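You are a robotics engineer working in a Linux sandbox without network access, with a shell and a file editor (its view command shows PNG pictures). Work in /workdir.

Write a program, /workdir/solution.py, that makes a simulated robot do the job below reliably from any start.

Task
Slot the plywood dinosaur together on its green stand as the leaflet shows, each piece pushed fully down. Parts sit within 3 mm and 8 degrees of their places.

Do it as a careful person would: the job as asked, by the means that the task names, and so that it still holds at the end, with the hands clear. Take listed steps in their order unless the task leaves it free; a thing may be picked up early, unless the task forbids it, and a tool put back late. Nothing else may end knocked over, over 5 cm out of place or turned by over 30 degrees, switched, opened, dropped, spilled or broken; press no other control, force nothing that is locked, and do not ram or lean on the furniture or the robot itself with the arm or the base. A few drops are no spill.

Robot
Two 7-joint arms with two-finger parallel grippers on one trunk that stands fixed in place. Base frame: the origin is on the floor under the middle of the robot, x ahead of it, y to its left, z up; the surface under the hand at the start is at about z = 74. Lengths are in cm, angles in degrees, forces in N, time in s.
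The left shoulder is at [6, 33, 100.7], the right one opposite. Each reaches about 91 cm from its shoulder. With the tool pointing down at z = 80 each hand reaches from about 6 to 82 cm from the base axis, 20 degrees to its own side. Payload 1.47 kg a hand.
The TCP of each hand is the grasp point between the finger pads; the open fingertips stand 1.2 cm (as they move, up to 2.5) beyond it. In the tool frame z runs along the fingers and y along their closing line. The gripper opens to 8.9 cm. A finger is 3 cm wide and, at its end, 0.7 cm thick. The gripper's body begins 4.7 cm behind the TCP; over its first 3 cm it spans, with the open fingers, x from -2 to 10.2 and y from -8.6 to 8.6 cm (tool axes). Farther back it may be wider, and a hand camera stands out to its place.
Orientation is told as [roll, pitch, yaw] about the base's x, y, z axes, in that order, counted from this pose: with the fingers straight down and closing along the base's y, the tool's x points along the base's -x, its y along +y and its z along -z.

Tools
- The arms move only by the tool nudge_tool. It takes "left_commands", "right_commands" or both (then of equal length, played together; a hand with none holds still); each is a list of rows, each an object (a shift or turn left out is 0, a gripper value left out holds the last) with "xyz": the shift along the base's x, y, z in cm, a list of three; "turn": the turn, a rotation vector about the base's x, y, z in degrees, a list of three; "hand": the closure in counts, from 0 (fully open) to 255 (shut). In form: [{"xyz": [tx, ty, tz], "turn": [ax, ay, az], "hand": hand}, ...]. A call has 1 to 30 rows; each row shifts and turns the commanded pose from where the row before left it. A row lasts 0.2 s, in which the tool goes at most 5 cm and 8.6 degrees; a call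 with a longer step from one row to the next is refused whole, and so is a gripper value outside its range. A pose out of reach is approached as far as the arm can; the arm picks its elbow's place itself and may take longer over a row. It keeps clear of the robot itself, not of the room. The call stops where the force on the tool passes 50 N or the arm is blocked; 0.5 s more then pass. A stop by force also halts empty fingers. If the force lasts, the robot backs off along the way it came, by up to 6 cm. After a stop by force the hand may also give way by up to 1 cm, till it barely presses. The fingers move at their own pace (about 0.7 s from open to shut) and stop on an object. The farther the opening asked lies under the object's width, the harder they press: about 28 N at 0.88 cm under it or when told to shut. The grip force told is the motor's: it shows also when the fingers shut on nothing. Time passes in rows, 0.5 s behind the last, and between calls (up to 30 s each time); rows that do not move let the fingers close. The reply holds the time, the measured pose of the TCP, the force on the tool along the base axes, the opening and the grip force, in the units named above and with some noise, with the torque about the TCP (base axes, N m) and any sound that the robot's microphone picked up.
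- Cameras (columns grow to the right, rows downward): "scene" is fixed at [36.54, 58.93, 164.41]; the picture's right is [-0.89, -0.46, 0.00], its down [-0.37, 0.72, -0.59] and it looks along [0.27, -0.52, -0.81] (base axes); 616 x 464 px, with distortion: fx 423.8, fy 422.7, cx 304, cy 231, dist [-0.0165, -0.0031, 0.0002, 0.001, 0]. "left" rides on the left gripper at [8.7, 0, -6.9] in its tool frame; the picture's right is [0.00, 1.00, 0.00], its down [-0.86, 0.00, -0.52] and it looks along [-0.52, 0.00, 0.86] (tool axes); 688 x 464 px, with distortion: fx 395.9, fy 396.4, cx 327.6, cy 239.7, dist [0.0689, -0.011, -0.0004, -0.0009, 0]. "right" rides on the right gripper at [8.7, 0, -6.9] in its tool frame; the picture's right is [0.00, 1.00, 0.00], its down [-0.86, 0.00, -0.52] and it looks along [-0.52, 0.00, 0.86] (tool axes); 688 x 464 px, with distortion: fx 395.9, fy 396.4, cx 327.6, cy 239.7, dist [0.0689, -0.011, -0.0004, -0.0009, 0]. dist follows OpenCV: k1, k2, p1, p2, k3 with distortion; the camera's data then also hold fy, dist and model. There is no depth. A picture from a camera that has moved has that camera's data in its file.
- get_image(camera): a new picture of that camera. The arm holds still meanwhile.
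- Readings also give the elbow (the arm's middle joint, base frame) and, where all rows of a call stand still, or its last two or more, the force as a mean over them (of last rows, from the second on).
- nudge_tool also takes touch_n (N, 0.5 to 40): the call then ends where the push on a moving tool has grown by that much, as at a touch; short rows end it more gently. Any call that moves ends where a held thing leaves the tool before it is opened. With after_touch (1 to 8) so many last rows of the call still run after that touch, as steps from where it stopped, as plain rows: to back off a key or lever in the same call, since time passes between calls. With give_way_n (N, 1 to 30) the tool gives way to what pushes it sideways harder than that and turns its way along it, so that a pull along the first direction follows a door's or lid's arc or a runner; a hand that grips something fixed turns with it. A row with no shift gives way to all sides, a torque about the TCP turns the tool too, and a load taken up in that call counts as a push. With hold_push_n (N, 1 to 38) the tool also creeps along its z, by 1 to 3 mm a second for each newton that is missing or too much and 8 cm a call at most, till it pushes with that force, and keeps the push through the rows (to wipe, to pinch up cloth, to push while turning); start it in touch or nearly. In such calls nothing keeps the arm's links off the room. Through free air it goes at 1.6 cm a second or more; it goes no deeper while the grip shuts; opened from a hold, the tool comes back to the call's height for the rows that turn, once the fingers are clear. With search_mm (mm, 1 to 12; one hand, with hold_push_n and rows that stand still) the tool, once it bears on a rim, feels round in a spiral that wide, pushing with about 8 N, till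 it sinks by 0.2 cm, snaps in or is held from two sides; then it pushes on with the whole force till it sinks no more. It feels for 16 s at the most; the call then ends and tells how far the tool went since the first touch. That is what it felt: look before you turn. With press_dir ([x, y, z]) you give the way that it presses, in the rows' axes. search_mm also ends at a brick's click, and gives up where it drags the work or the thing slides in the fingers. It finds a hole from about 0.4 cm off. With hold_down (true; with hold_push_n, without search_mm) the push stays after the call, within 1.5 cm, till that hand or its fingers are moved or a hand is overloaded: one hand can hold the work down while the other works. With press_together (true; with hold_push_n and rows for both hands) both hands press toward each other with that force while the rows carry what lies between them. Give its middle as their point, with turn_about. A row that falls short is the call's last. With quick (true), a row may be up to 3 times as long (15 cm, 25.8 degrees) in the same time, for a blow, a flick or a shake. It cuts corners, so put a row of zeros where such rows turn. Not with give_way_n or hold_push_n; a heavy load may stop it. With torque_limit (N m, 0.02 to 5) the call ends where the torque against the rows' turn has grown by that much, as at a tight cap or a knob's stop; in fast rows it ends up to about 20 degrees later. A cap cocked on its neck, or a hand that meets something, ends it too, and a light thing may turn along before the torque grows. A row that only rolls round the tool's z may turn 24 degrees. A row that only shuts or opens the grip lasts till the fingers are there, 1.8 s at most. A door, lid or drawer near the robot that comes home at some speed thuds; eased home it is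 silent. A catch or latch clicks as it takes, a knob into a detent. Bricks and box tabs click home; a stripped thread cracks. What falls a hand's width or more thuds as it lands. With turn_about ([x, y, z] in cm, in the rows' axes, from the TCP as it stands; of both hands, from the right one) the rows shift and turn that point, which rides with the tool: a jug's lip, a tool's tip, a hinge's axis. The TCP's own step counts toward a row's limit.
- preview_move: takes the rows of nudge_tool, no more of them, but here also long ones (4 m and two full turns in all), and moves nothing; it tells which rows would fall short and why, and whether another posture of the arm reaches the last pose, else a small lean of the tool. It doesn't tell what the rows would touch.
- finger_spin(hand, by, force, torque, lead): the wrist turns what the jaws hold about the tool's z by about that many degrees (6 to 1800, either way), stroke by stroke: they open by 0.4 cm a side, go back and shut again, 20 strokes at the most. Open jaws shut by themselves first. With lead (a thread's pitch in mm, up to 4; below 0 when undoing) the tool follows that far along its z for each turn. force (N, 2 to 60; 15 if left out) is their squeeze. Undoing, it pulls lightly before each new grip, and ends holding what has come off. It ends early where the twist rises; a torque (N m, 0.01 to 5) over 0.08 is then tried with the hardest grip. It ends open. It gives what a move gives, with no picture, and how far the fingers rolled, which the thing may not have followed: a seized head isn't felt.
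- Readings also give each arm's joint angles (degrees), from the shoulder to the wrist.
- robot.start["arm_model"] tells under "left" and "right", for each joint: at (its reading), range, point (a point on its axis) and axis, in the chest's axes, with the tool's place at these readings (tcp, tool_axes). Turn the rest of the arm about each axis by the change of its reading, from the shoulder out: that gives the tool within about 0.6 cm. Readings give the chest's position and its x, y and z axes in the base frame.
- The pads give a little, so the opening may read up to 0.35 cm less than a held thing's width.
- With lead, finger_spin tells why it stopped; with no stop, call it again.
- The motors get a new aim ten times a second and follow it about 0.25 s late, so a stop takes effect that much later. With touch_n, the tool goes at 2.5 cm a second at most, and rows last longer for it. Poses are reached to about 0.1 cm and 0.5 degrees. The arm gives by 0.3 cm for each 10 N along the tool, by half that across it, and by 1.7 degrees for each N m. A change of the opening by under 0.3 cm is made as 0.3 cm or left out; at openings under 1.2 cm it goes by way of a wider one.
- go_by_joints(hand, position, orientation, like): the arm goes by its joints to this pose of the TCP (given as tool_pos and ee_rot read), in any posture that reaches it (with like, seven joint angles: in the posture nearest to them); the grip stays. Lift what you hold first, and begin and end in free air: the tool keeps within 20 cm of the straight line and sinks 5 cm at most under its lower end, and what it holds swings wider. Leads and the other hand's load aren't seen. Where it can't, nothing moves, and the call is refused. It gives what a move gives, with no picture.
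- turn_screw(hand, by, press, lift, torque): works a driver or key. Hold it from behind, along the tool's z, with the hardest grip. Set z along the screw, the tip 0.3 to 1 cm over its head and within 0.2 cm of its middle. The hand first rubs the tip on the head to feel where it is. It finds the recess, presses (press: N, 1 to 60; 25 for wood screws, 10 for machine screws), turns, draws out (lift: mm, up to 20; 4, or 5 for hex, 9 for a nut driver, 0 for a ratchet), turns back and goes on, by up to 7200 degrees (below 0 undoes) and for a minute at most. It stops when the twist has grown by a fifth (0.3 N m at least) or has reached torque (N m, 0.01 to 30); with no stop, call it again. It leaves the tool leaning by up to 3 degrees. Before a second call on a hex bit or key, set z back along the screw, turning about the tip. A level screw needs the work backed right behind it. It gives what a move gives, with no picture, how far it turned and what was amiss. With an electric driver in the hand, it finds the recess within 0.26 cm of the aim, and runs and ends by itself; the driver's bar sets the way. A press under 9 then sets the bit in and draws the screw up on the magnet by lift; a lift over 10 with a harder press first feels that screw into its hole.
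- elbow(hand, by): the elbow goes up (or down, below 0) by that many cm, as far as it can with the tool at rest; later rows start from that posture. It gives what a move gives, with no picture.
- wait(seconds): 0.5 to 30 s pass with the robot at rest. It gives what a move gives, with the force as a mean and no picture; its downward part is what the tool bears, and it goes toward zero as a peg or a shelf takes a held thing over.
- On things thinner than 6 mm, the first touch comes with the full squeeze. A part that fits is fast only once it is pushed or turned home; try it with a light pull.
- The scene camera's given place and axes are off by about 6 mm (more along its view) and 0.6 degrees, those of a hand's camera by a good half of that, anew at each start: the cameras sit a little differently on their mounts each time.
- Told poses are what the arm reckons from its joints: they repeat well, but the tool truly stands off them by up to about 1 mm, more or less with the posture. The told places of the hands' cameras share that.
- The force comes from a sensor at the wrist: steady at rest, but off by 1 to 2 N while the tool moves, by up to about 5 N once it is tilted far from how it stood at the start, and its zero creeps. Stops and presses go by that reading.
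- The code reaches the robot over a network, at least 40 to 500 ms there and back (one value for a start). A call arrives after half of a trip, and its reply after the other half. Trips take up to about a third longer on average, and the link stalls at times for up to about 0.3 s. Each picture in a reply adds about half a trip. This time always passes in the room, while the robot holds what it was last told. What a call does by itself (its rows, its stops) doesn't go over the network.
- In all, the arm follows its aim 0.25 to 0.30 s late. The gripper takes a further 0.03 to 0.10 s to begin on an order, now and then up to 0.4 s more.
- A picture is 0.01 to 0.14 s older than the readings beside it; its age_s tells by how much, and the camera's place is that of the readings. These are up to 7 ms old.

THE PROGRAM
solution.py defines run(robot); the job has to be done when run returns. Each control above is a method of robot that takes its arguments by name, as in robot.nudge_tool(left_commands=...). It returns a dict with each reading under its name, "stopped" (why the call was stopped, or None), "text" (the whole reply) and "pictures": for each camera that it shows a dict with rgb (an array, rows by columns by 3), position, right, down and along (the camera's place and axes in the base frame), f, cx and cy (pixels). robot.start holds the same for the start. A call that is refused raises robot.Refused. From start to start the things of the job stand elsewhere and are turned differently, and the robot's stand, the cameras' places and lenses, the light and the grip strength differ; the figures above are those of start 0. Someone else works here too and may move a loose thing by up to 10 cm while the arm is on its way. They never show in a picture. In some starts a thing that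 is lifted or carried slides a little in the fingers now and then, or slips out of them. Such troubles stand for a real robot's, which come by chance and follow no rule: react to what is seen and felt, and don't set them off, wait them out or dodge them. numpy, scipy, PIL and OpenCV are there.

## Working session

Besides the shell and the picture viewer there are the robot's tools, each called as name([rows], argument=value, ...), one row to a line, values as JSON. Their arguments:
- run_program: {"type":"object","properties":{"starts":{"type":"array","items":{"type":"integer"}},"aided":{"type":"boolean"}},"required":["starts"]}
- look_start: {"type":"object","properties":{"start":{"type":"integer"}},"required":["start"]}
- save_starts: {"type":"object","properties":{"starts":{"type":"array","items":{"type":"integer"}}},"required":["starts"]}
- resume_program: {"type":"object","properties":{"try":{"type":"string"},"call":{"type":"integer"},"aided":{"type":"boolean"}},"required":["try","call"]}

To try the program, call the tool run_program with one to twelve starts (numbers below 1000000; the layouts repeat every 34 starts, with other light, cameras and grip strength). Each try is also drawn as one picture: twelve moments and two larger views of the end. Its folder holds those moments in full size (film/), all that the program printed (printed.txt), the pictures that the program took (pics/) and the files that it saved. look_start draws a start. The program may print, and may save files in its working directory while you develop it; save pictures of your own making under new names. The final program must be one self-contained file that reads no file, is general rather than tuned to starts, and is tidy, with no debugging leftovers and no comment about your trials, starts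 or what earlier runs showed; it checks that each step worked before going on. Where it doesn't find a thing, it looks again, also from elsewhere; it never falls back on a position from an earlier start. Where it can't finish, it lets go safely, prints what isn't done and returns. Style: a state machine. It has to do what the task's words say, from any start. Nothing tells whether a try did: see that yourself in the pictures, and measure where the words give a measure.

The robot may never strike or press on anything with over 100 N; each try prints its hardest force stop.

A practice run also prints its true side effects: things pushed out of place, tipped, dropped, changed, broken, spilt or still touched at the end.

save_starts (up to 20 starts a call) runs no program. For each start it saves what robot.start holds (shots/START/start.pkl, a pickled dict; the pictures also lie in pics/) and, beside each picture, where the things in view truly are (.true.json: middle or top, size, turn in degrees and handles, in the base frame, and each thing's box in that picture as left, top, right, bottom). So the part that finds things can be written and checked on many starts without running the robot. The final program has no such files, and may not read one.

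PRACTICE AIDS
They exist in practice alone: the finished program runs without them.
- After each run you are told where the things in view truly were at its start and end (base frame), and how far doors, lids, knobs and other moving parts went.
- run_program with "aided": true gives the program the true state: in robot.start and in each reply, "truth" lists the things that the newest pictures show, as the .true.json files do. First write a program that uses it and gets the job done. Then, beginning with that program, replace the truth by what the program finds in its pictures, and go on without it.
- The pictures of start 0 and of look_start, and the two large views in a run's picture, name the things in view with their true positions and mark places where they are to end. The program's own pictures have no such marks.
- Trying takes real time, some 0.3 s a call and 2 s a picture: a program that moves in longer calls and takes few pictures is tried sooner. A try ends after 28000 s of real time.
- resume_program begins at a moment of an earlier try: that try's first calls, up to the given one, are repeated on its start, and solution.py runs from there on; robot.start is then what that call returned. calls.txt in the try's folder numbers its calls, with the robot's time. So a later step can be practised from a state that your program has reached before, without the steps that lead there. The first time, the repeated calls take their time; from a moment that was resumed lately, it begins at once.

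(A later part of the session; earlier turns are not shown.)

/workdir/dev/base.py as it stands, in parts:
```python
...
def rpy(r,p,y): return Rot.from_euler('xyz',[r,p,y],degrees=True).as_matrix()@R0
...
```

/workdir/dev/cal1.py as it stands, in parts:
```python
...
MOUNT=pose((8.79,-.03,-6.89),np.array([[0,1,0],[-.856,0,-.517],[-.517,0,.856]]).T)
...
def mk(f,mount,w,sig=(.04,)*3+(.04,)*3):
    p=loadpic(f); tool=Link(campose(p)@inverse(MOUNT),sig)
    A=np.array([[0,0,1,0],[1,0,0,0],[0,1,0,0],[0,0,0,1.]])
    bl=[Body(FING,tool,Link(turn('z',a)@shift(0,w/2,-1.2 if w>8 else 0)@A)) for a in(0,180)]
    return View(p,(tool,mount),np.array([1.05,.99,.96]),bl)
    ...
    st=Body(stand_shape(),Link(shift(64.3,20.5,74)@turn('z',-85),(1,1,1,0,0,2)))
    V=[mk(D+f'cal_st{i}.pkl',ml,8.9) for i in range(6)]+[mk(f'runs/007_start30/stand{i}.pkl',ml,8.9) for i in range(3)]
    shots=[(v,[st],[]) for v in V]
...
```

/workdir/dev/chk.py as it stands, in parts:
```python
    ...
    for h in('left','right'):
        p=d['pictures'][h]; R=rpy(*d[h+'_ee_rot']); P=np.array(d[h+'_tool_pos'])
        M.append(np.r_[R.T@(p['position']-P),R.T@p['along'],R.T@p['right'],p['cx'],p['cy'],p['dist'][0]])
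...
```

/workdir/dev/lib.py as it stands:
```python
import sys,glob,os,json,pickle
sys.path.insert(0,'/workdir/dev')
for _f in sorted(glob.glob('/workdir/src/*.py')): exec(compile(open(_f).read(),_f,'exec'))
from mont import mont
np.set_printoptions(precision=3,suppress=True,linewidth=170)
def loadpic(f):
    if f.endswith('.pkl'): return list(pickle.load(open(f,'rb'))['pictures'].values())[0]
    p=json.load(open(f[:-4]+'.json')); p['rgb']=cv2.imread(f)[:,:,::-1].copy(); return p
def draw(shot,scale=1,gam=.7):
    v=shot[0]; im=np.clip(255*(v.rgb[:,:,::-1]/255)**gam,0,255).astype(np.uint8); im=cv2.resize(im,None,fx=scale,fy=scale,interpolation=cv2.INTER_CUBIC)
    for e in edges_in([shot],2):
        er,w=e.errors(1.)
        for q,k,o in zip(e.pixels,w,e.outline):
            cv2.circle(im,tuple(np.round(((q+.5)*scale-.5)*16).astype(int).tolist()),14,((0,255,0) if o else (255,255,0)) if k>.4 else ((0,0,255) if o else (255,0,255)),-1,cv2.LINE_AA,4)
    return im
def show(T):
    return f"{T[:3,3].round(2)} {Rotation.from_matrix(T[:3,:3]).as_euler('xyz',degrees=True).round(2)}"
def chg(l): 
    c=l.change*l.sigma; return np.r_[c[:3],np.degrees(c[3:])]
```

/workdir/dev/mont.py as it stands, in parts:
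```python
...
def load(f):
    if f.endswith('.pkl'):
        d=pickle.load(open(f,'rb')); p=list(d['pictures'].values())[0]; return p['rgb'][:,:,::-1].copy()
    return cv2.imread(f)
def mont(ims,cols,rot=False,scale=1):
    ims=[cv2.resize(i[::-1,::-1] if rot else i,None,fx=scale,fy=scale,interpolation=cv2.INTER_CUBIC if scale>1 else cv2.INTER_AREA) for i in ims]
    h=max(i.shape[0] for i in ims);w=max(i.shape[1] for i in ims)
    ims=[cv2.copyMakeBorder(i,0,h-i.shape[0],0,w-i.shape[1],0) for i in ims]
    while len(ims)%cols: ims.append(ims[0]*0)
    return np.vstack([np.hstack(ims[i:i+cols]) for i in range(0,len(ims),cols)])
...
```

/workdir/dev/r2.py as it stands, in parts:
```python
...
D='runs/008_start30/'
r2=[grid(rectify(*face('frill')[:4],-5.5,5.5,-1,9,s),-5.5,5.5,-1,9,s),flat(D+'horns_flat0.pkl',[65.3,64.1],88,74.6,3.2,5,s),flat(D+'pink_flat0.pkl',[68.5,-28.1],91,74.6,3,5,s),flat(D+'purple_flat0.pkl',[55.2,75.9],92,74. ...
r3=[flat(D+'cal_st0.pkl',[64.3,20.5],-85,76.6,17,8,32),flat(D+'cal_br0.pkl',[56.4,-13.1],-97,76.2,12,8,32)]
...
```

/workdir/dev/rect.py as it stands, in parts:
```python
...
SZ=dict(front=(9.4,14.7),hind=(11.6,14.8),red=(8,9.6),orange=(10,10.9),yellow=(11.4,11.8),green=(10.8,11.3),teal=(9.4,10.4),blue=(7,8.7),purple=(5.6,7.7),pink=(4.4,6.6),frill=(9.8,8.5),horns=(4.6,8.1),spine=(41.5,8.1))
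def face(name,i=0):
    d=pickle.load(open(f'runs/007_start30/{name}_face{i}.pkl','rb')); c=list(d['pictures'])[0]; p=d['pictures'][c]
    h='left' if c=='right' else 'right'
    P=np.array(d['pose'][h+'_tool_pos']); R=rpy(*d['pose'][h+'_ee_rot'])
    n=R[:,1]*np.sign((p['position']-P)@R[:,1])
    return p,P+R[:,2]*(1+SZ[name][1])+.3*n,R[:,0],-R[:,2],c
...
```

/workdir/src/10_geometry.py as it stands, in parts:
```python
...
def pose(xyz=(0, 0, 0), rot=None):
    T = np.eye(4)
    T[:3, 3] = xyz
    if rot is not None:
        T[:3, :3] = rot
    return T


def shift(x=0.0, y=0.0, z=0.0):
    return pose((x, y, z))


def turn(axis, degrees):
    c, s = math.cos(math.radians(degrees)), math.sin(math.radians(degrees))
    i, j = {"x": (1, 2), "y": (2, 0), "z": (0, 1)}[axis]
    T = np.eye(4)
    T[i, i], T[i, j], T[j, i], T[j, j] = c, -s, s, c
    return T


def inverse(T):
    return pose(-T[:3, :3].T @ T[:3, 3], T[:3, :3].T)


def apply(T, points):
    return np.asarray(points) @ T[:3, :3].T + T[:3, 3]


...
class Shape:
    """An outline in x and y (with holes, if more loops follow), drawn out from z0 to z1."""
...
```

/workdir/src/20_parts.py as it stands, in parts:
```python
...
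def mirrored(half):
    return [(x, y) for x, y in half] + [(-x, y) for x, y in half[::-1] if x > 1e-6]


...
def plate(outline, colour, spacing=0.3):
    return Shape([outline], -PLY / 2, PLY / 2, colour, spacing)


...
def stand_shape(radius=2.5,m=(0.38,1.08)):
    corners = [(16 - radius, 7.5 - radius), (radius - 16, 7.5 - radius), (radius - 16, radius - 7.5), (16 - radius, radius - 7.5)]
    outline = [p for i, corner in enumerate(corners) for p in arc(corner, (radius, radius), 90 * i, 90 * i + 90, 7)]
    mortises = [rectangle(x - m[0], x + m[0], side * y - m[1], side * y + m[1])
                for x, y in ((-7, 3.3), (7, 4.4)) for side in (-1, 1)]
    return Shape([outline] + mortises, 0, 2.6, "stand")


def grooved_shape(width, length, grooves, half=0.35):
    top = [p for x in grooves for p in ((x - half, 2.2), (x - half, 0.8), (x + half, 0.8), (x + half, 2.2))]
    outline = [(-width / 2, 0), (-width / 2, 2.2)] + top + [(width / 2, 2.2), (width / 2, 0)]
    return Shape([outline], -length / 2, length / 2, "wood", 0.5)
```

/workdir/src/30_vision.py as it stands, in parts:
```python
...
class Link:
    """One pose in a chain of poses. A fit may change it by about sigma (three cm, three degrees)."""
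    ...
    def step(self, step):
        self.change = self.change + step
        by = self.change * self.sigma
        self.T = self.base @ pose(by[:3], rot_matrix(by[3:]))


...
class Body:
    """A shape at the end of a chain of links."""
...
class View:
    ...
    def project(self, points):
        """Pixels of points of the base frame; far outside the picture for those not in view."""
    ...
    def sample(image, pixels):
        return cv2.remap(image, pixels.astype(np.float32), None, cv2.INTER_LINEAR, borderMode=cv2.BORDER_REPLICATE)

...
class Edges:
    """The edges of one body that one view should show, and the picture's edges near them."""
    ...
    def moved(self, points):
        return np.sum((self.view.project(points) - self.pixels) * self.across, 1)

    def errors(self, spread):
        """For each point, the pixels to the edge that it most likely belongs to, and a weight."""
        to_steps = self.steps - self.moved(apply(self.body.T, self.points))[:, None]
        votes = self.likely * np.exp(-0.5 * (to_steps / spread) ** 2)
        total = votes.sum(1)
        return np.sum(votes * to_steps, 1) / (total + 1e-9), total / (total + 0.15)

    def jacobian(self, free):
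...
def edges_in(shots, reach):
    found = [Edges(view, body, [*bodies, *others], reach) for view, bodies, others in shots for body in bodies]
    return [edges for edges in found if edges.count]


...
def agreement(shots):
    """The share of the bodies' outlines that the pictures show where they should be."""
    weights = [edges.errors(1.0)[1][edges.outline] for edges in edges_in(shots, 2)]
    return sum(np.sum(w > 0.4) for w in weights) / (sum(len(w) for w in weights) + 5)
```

View /workdir/view/a.png

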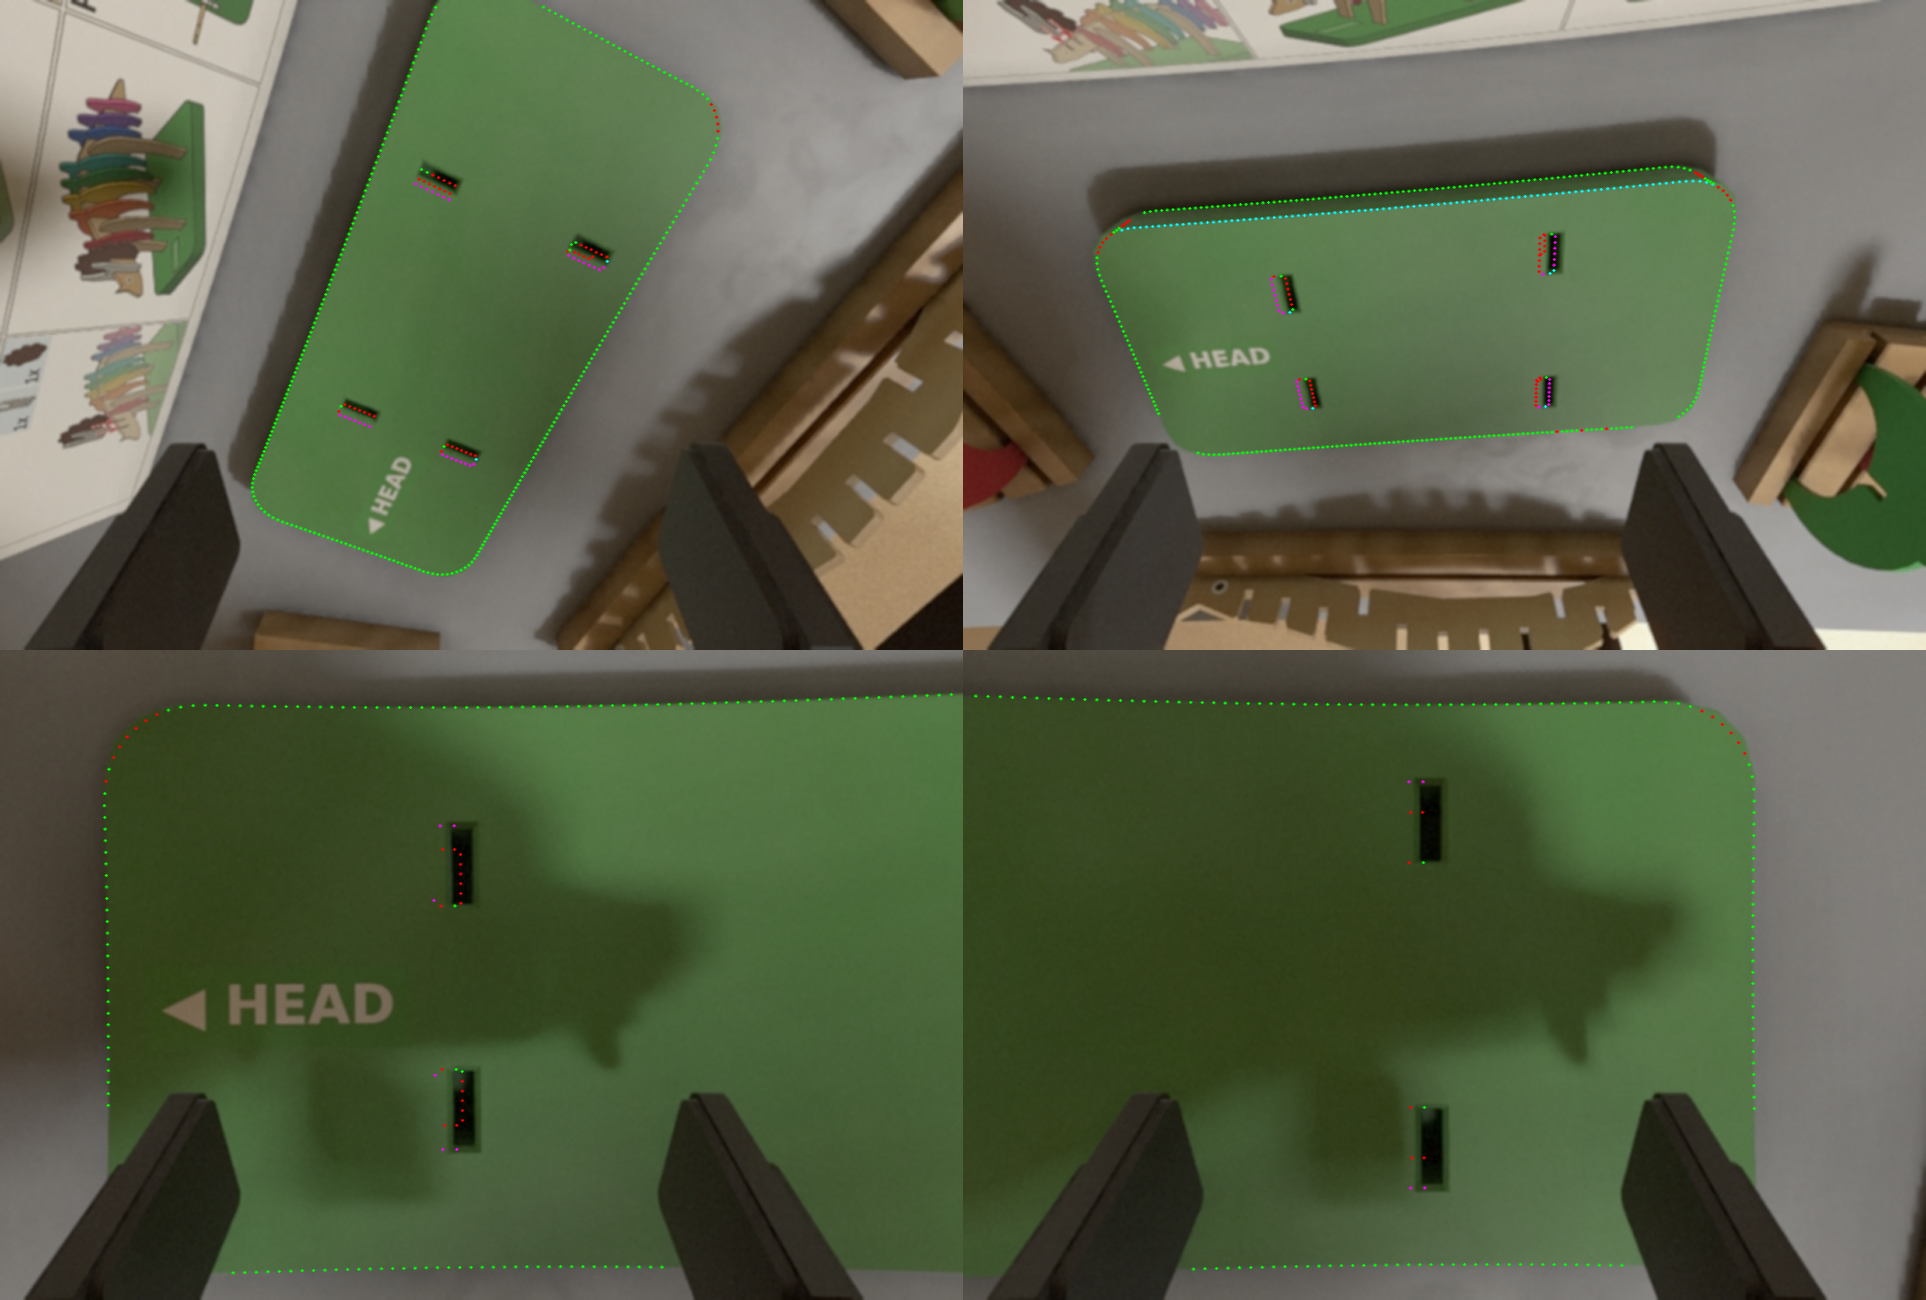

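```bash
cd /workdir && cat > dev/cal2.py <<'E'
from cal1 import *
from scipy.optimize import least_squares
from rect import SZ, rpy
ml=Link(MOUNT,(.3,)*6); mr=Link(MOUNT,(.3,)*6)
ST=Shape(stand_shape(2.2).loops[:1],0,2.6,'stand')
st=Body(ST,Link(shift(64.3,20.5,74)@turn('z',-85),(1,1,1,0,0,2)))
V=[mk(D+f'cal_st{i}.pkl',ml,8.9) for i in range(6)]+[mk(f'runs/007_start30/stand{i}.pkl',ml,8.9) for i in range(3)]
shots=[(v,[st],[]) for v in V]
fit(shots,[ml,st.chain[0]]+[v.chain[0] for v in V],(16,8,4,2,2))
def fitshape(fn,p0,body,views,mkshape,free,sig=.3,others=(),reaches=(8,5,3,2,2)):
    p=np.array(p0,float)
    for reach in reaches:
        body.shape=mkshape(fn(p)); sh=[(v,[body],list(others)) for v in views] if not callable(views) else views(body.shape)
        if free: fit(sh,free,(reach,))
        poly=np.array(fn(p)); A=poly; B=np.roll(poly,-1,0); rec=[]
        for e in edges_in(sh,reach):
            er,w=e.errors(max(.4*reach,1)); P=e.points[:,None,:2]
            t=np.clip(((P-A)*(B-A)).sum(2)/(((B-A)**2).sum(1)+1e-12),0,1); i=np.linalg.norm(A+t[...,None]*(B-A)-P,axis=2).argmin(1)
            rec.append((e,er,w,i,t[np.arange(len(i)),i],e.jacobian(free) if free else np.zeros((e.count,0))))
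        n=len(p); ch=np.concatenate([l.change for l in free]) if free else np.zeros(0)
        def res(x):
            A=np.array(fn(x[:n])); B=np.roll(A,-1,0); out=[(x[:n]-p0)/sig,x[n:]+ch]
            for e,er,w,i,t,J in rec:
                P=np.c_[A[i]+t[:,None]*(B-A)[i],e.points[:,2]]
                out.append((e.moved(apply(e.body.T,P))+J@x[n:]-er)*np.sqrt(w))
            return np.concatenate(out)
        r=least_squares(res,np.r_[p,ch*0],diff_step=None,max_nfev=8); p=r.x[:n]
        for l,s in zip(free,r.x[n:].reshape(-1,6)): l.step(s)
    body.shape=mkshape(fn(p))
    return p,np.sqrt(np.mean(r.fun**2))
# mortises
for v,x,ys in((V[7],-6.6,(3.3,-3.3)),(V[8],7.4,(4.4,-4.4))):
    for y in ys:
        g=np.arange(-1.5,1.5,.01); X=np.stack(np.broadcast_arrays(x+g[None],y+g[:,None],2.6),-1)
        im=v.sample(v.rgb,v.project(apply(st.T,X))).sum(2)
        from scipy.signal import find_peaks
        for pr,c in((im[80:220].mean(0),x),(im[:,135:165].mean(1),y)):
            d=np.abs(np.gradient(cv2.GaussianBlur(pr[None],(0,0),1.5)[0])); print((g[find_peaks(d,height=d.max()*.1)[0]]+c).round(2),end=' ')
        print()
G=(np.arange(6)-2.5)*3.5
br=Body(grooved_shape(21.5,13,G),Link(shift(56.4,-13.1,74)@turn('z',-97),(1,1,.05,0,0,2)),Link(UPRIGHT))
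VR=[mk(D+f'{n}_far.pkl',mr,8.9) for n in('frill','pink','blue','hind')]+[mk(D+f'cal_br{i}.pkl',mr,8.9) for i in range(6)]
sr=[(v,[br,st],[]) for v in VR]
fit(sr,[mr,br.chain[0]]+[v.chain[0] for v in VR],(8,6,4,2,2)); print('mounts',chg(ml),chg(mr),show(br.chain[0].T))
print('groove',fitshape(lambda p:grooved_shape(p[1],13,G,p[0]).loops[0],[.35,21.5],br,VR[:2],lambda o:Shape([o],-6.5,6.5,'wood',.5),[br.chain[0]],reaches=(3,2)))
pickle.dump((ml.T,mr.T),open('dev/mount30.pkl','wb'))
RIB=dict(red=(4.9,4,5,2.7,2.5,2.8,.8),orange=(6.1,5,5.6,3.4,3.5,3.4,1.2),yellow=(7,5.7,6.2,3.8,4.2,4,1.4),green=(6.5,5.4,5.9,3.6,3.9,3.7,1.3),teal=(5.6,4.7,5.3,3.2,3.2,3.2,1),blue=(4.1,3.5,4.6,2.2,2,2.2,.6),purple=(3.4,2.8,4,1.8,1.3,1.5,.5),pink=(2.65,2.2,3.4,1.3,.75,1,.3))
def ribfn(n):
    def f(p):
        def span(e,top_x,k):
            a,b,m=e
            return arc((0,m),(a,b),-math.degrees(math.asin(m/b)),math.degrees(math.acos(top_x/a)),k)
        arch=span(p[4:7],SLOT+.15,int(5+2*RIB[n][5])); 
        return mirrored([(0,p[0]),(p[10],p[0]),(p[10],arch[-1][1]+.17)]+arch[::-1]+span(p[1:4],p[8],int(5+2*RIB[n][2]))+arc((0,p[7]-p[9]),(p[9],p[9]),17,90,4))
    return f
def legfn(p):
    H,foot,belly,cx,cz,kx,kz,iz,oz,okx,okz,hx,hz,ha,sd,sw=p
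    return mirrored([(0,belly),(cx/2,belly+(cz-belly)/4),(cx,cz),(kx,kz),(foot-1,iz),(foot-1,.15),(foot-.85,0),(foot+.85,0),(foot+1,.15),(foot+1,oz),(okx,okz)]+arc((hx,hz),(ha,H-hz),10,90,8)+[(sw+.15,H),(sw,H-.15),(sw,H-sd),(0,H-sd)])
def hornfn(p): return mirrored([(0,p[0]),(SLOT,p[0]),(SLOT,.15),(SLOT+.15,0),(p[1]-.3,0),(p[1],.3),(p[1],p[2]),(p[3],p[4]),(p[5],7.85),(p[6]+.12,p[7]),(p[6]-.12,p[7]),(p[8],7.85),(p[9],p[10]),(p[11],p[12]),(0,p[12])])
flat=dict(front=(39.9,50.9),red=(40,64.8),orange=(67.5,56.8),teal=(41.2,76.9),purple=(55.2,75.9),horns=(65.3,64.1),hind=(40.1,-15.3),green=(40.1,-28.8),yellow=(42,-41.8),blue=(56,-34.8),pink=(68.5,-28.1))
ims=[]
for n,c in flat.items():
    v=mk(D+n+'_flat0.pkl',ml if c[1]>0 else mr,8.9)
    col={'front':'wood','hind':'wood','horns':'grey'}.get(n,n)
    if n in RIB: fn,p0=ribfn(n),RIB[n]+(SZ[n][1],1.08,.65,.31)
    elif n=='horns': fn,p0=hornfn,(1.8,2,4,2.3,6,1.9,1.6,8.1,1.3,1.15,6.2,.55,4.8)
    else:
        f=3.3 if n=='front' else 4.4; fn,p0=legfn,(SZ[n][1],f,9.1,f-1.9,9.4,f-1.2,6.9,3,3,f+1.4,7,f-2.3,11.6,3,1.9,.31)
    sh=plate(fn(p0),col,.15); best=None
    for a in range(0,360,4):
        b=Body(sh,Link(shift(*c,74.3)@turn('z',a)@shift(0,-SZ[n][1]/2),(1,1,0,0,0,5)))
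        e=Edges(v,b,[],6); sc=e.errors(3)[1].mean()
        if best is None or sc>best[0]: best=sc,b
    b=best[1]; fit([(v,[b],[])],list(b.chain),(12,8))
    p,r=fitshape(fn,p0,b,[v],lambda o:plate(o,col,.15),list(b.chain),sig=.5)
    print(n,SZ[n],p.round(2).tolist(),round(r,2),round(agreement([(v,[b],[])]),2)); ims.append(draw((v,[b],[]))[90:390,150:500])
cv2.imwrite('view/a.png',mont(ims,6))
E
python3 dev/cal2.py
```

```text
[-7.06 -6.88 -6.31 -6.14] [2.26 4.11 4.29 4.49] 
[-7.06 -6.9  -6.31 -6.14] [-4.48 -4.28 -4.09 -2.76 -2.62 -2.25 -2.13 -1.91] 
[6.93 7.09 7.69 7.87] [3.35 5.38 5.6 ] 
[6.63 6.94 7.09 7.69 7.85] [-5.58 -5.39 -3.66 -3.34 -3.22] 
mounts [ 0.185  0.146 -0.138  0.112  0.203 -0.138] [-0.106  0.157 -0.361  0.035 -0.082 -0.216] [ 56.35 -13.16  73.95] [  0.    0.  -96.7]
groove (array([ 0.376, 21.494]), np.float64(0.39694530254118887))
front (9.4, 14.7) [14.72, 3.43, 9.1, 1.4, 9.4, 2.1, 6.9, 3.0, 3.32, 4.82, 7.21, 1.33, 10.37, 2.82, 1.8, 0.32] 0.5 0.94
red (8, 9.6) [4.99, 4.01, 5.25, 2.76, 2.6, 2.78, 0.73, 9.62, 1.07, 0.69, 0.32] 0.12 0.98
orange (10, 10.9) [6.24, 5.04, 5.99, 3.43, 3.65, 3.82, 0.89, 11.04, 1.07, 0.71, 0.31] 0.25 0.97
teal (9.4, 10.4) [5.72, 4.71, 5.69, 3.14, 3.34, 3.4, 0.8, 10.44, 1.06, 0.69, 0.32] 0.19 0.98
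purple (5.6, 7.7) [3.41, 2.81, 4.27, 1.88, 1.44, 1.53, 0.39, 7.75, 1.12, 0.7, 0.35] 0.18 0.94
horns (4.6, 8.1) [1.8, 2.01, 3.8, 2.32, 6.04, 1.93, 1.59, 8.16, 1.32, 1.14, 6.23, 0.55, 4.84] 0.13 0.81
hind (11.6, 14.8) [14.82, 4.41, 9.1, 2.5, 9.4, 3.2, 6.9, 3.0, 3.24, 5.83, 6.98, 1.78, 10.9, 3.44, 1.8, 0.33] 0.33 0.94
green (10.8, 11.3) [6.62, 5.43, 6.15, 3.65, 4.02, 4.06, 1.03, 11.42, 1.06, 0.7, 0.32] 0.18 0.97
yellow (11.4, 11.8) [7.0, 5.73, 6.38, 3.86, 4.32, 4.46, 1.04, 11.87, 1.05, 0.71, 0.32] 0.21 0.96
blue (7, 8.7) [4.2, 3.51, 4.79, 2.32, 2.16, 2.24, 0.46, 8.73, 1.08, 0.71, 0.32] 0.12 0.98
pink (4.4, 6.6) [2.7, 2.21, 3.57, 1.49, 0.82, 1.09, 0.23, 6.67, 1.18, 0.7, 0.32] 0.16 0.97
```

```bash
cd /workdir && python3 - <<'E'
s=open('dev/cal2.py').read()
a=s.index('def fitshape'); b=s.index('# mortises')
open('dev/fs.py','w').write("from cal1 import *\nfrom scipy.optimize import least_squares\nfrom rect import SZ, rpy\n"+s[a:b])
E
cat > dev/cal3.py <<'E'
from fs import *
ML,MR=pickle.load(open('dev/mount30.pkl','rb')); M={'left':Link(ML),'right':Link(MR)}
def held(name,i=0,f=None):
    f=f or f'runs/007_start30/{name}_face{i}.pkl'
    d=pickle.load(open(f,'rb')); c=list(d['pictures'])[0]; h='left' if c=='right' else 'right'
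    T=pose(d['pose'][h+'_tool_pos'],rpy(*d['pose'][h+'_ee_rot']))
    v=mk(f,M[c],8.9); A=np.array([[0,0,1,0],[1,0,0,0],[0,1,0,0],[0,0,0,1.]])
    v.blinds+=[Body(FING,Link(T@turn('z',a)@shift(0,.3)@A)) for a in(0,180)]
    return v,T@shift(0,0,1+SZ[name][1])@turn('x',-90)
def rect(v,T,x0,x1,y0,y1,s,poly):
    z=.3*np.sign(apply(inverse(T),v.T[:3,3])[2])
    X=np.stack(np.broadcast_arrays(np.arange(x0,x1,1/s)[None],np.arange(y1,y0,-1/s)[:,None],z),-1)
    im=(255*(v.sample(v.rgb,v.project(apply(T,X)))[:,:,::-1]/255).clip(0,1)**.7).astype(np.uint8).copy()
    for q in poly: cv2.circle(im,(int(round((q[0]-x0)*s)),int(round((y1-q[1])*s))),1,(255,0,0),-1)
    return im
def legfn(H,foot):
    def f(p):
        belly,cx,cz,kx,kz,iz,oz,okx,okz,a,b,c,d,e,g,h=p
        return mirrored([(0,belly),(cx/2,belly+(cz-belly)/4),(cx,cz),(kx,kz),(foot-1,iz),(foot-1,.15),(foot-.85,0),(foot+.85,0),(foot+1,.15),(foot+1,oz),(okx,okz),(a,b),(c,H-1.7),(d,H-1),(e,H-.5),(g,H-.15),(h,H),(.46,H),(.31,H-.15),(.31,H-1.8),(0,H-1.8)])
    return f
ims=[]
for n,f in(('front',3.3),('hind',4.4)):
    v,T=held(n); fn=legfn(SZ[n][1],f); p0=(9.1,f-1.9,9.4,f-1.2,6.9,3.2,3.2,f+1.4,7,f+.6,12.2,f+.1,f-.5,f-1.1,f-1.8,f-2.6)
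    b=Body(None,Link(T,(.2,.2,.1,.3,.3,1)))
    p,r=fitshape(fn,p0,b,[v],lambda o:plate(o,'wood',.15),list(b.chain),sig=.5); print(n,p.round(2).tolist(),r,chg(b.chain[0]))
    ims.append(rect(v,b.T,-6.5,6.5,-.5,15.5,45,fn(p)))
def frillfn(p):
    seat,m,a,b,la,lb,r=p; half=[(0,seat),(SLOT,seat),(SLOT,.15),(SLOT+.15,0)]+arc((0,m),(a,b),-math.degrees(math.asin(m/b)),-22,3)
    for t in(0,30,60): half+=arc(arc((0,m),(la,lb),t,t,1)[0],(r,r),t-100,t+100,8)
    return mirrored(half+arc((0,m+lb),(r,r),-10,90,4))
v,T=held('frill'); b=Body(None,Link(T,(.2,.2,.1,.3,.3,1)))
p,r=fitshape(frillfn,(2,3.4,4,4.2,4.1,4.3,.8),b,[v],lambda o:plate(o,'brown',.15),list(b.chain)); print('frill',p,r,chg(b.chain[0]))
ims.append(rect(v,b.T,-6.5,6.5,-.5,15.5,45,frillfn(p)))
top=[(-20.75,.6),(-20.55,1.3),(-19.5,2.8),(-19.4,4.6),(-18,3.6),(-15.3,4.65),(-12,5.15),(-8.5,6.35),(-3.5,7.55),(-.9,8.05),(6.8,7.5),(10.5,5.8),(14,3.9),(17,2.5),(20.75,.5)]
bot=[(-20.75,.4),(-20.3,0),(-16.3,0),(-13.8,.5),(-11,1.35),(-6.3,2.45),(-.9,3.25),(6,3),(10.3,1.85),(13.8,.55),(16.6,0),(20.75,0)]
seats=[2.55,3.15,3.95,4.4,5.15,5.7,5.55,5.35,4.5,3.75,2.4,1.3]
def spinefn(p):
    t=p[:2*len(top)].reshape(-1,2); b=p[2*len(top):-13].reshape(-1,2); s=p[-13:-1]; xs=p[-1]+2.8*(np.arange(12)-5.5)
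    def cut(line,idx,sg):
        pts=[tuple(q) for q,q0 in zip(line,top if sg>0 else bot) if all(abs(q0[0]-xs[i])>.6 for i in idx)]; key=[q[0] for q in pts]
        f=lambda x:np.interp(x,*line.T)
        for i in idx:
            x=xs[i]; pts+=[(x-.46,f(x-.46)),(x-.31,f(x-.31)-sg*.15),(x-.31,s[i]),(x+.31,s[i]),(x+.31,f(x+.31)-sg*.15),(x+.46,f(x+.46))]; key+=[x+k*1e-3 for k in range(6)]
        return [pts[i] for i in np.argsort(key)]
    return cut(t,[0,1,2,4,5,6,7,9,10,11],1)+cut(b,[3,8],-1)[::-1]
VS=[held('spine',i)[0] for i in range(5)]; v,T=held('spine',f='runs/007_start30/spine_all.pkl'); VS.append(v)
b=Body(None,Link(T,(.1,.1,.1,.3,.3,.3))); p0=np.r_[np.ravel(top),np.ravel(bot),seats,.75]
p,r=fitshape(spinefn,p0,b,VS,lambda o:plate(o,'wood',.15),list(b.chain)+[v.chain[0] for v in VS],sig=.15,reaches=(6,4,3,2)); print('spine',p.round(2).tolist(),r,chg(b.chain[0]))
sp=np.hstack([rect(v,b.T,a,c,-1,9,45,spinefn(p)) for v,(a,c) in zip(VS,[(-21.5,-10.5),(-10.5,-3.5),(-3.5,3.5),(3.5,10.5),(10.5,21.5)])])
cv2.imwrite('view/a.png',mont([np.hstack(ims),sp],1)[:720+450])
E
python3 dev/cal3.py
```

```text
front [9.1, 1.4, 9.4, 2.1, 6.9, 3.2, 3.15, 4.69, 7.09, 3.93, 12.09, 3.48, 3.1, 2.56, 2.02, 0.84] 0.2466292824621376 [-0.146  0.089  0.062  0.043  0.084  0.169]
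hind [9.1, 2.5, 9.4, 3.23, 6.9, 3.38, 3.24, 5.8, 7.05, 5.03, 12.3, 4.56, 4.08, 3.42, 2.78, 2.22] 0.28302586360308096 [-0.108  0.126 -0.084 -0.014  0.117  0.14 ]
frill [2.02  3.438 4.027 4.253 4.062 4.254 0.834] 0.3982073323366754 [-0.216 -0.06  -0.05   0.105 -0.048 -0.398]
spine [-20.7, 0.59, -20.53, 1.3, -19.36, 2.76, -19.36, 4.57, -18.0, 3.59, -15.3, 4.66, -11.98, 5.21, -8.5, 6.37, -3.5, 7.55, -0.89, 8.06, 6.85, 7.53, 10.56, 5.88, 14.0, 3.89, 16.98, 2.43, 20.82, 0.56, -20.73, 0.41, -20.27, -0.02, -16.31, -0.02, -13.8, 0.49, -11.0, 1.34, -6.3, 2.41, -0.82, 3.26, 6.0, 3.0, 10.28, 1.86, 13.78, 0.48, 16.54, -0.05, 20.79, 0.01, 2.54, 3.16, 3.94, 4.46, 5.17, 5.69, 5.52, 5.36, 4.57, 3.76, 2.4, 1.3, 0.73] 0.4267676083860976 [-0.134 -0.003  0.111  0.143 -0.256 -0.12 ]
```

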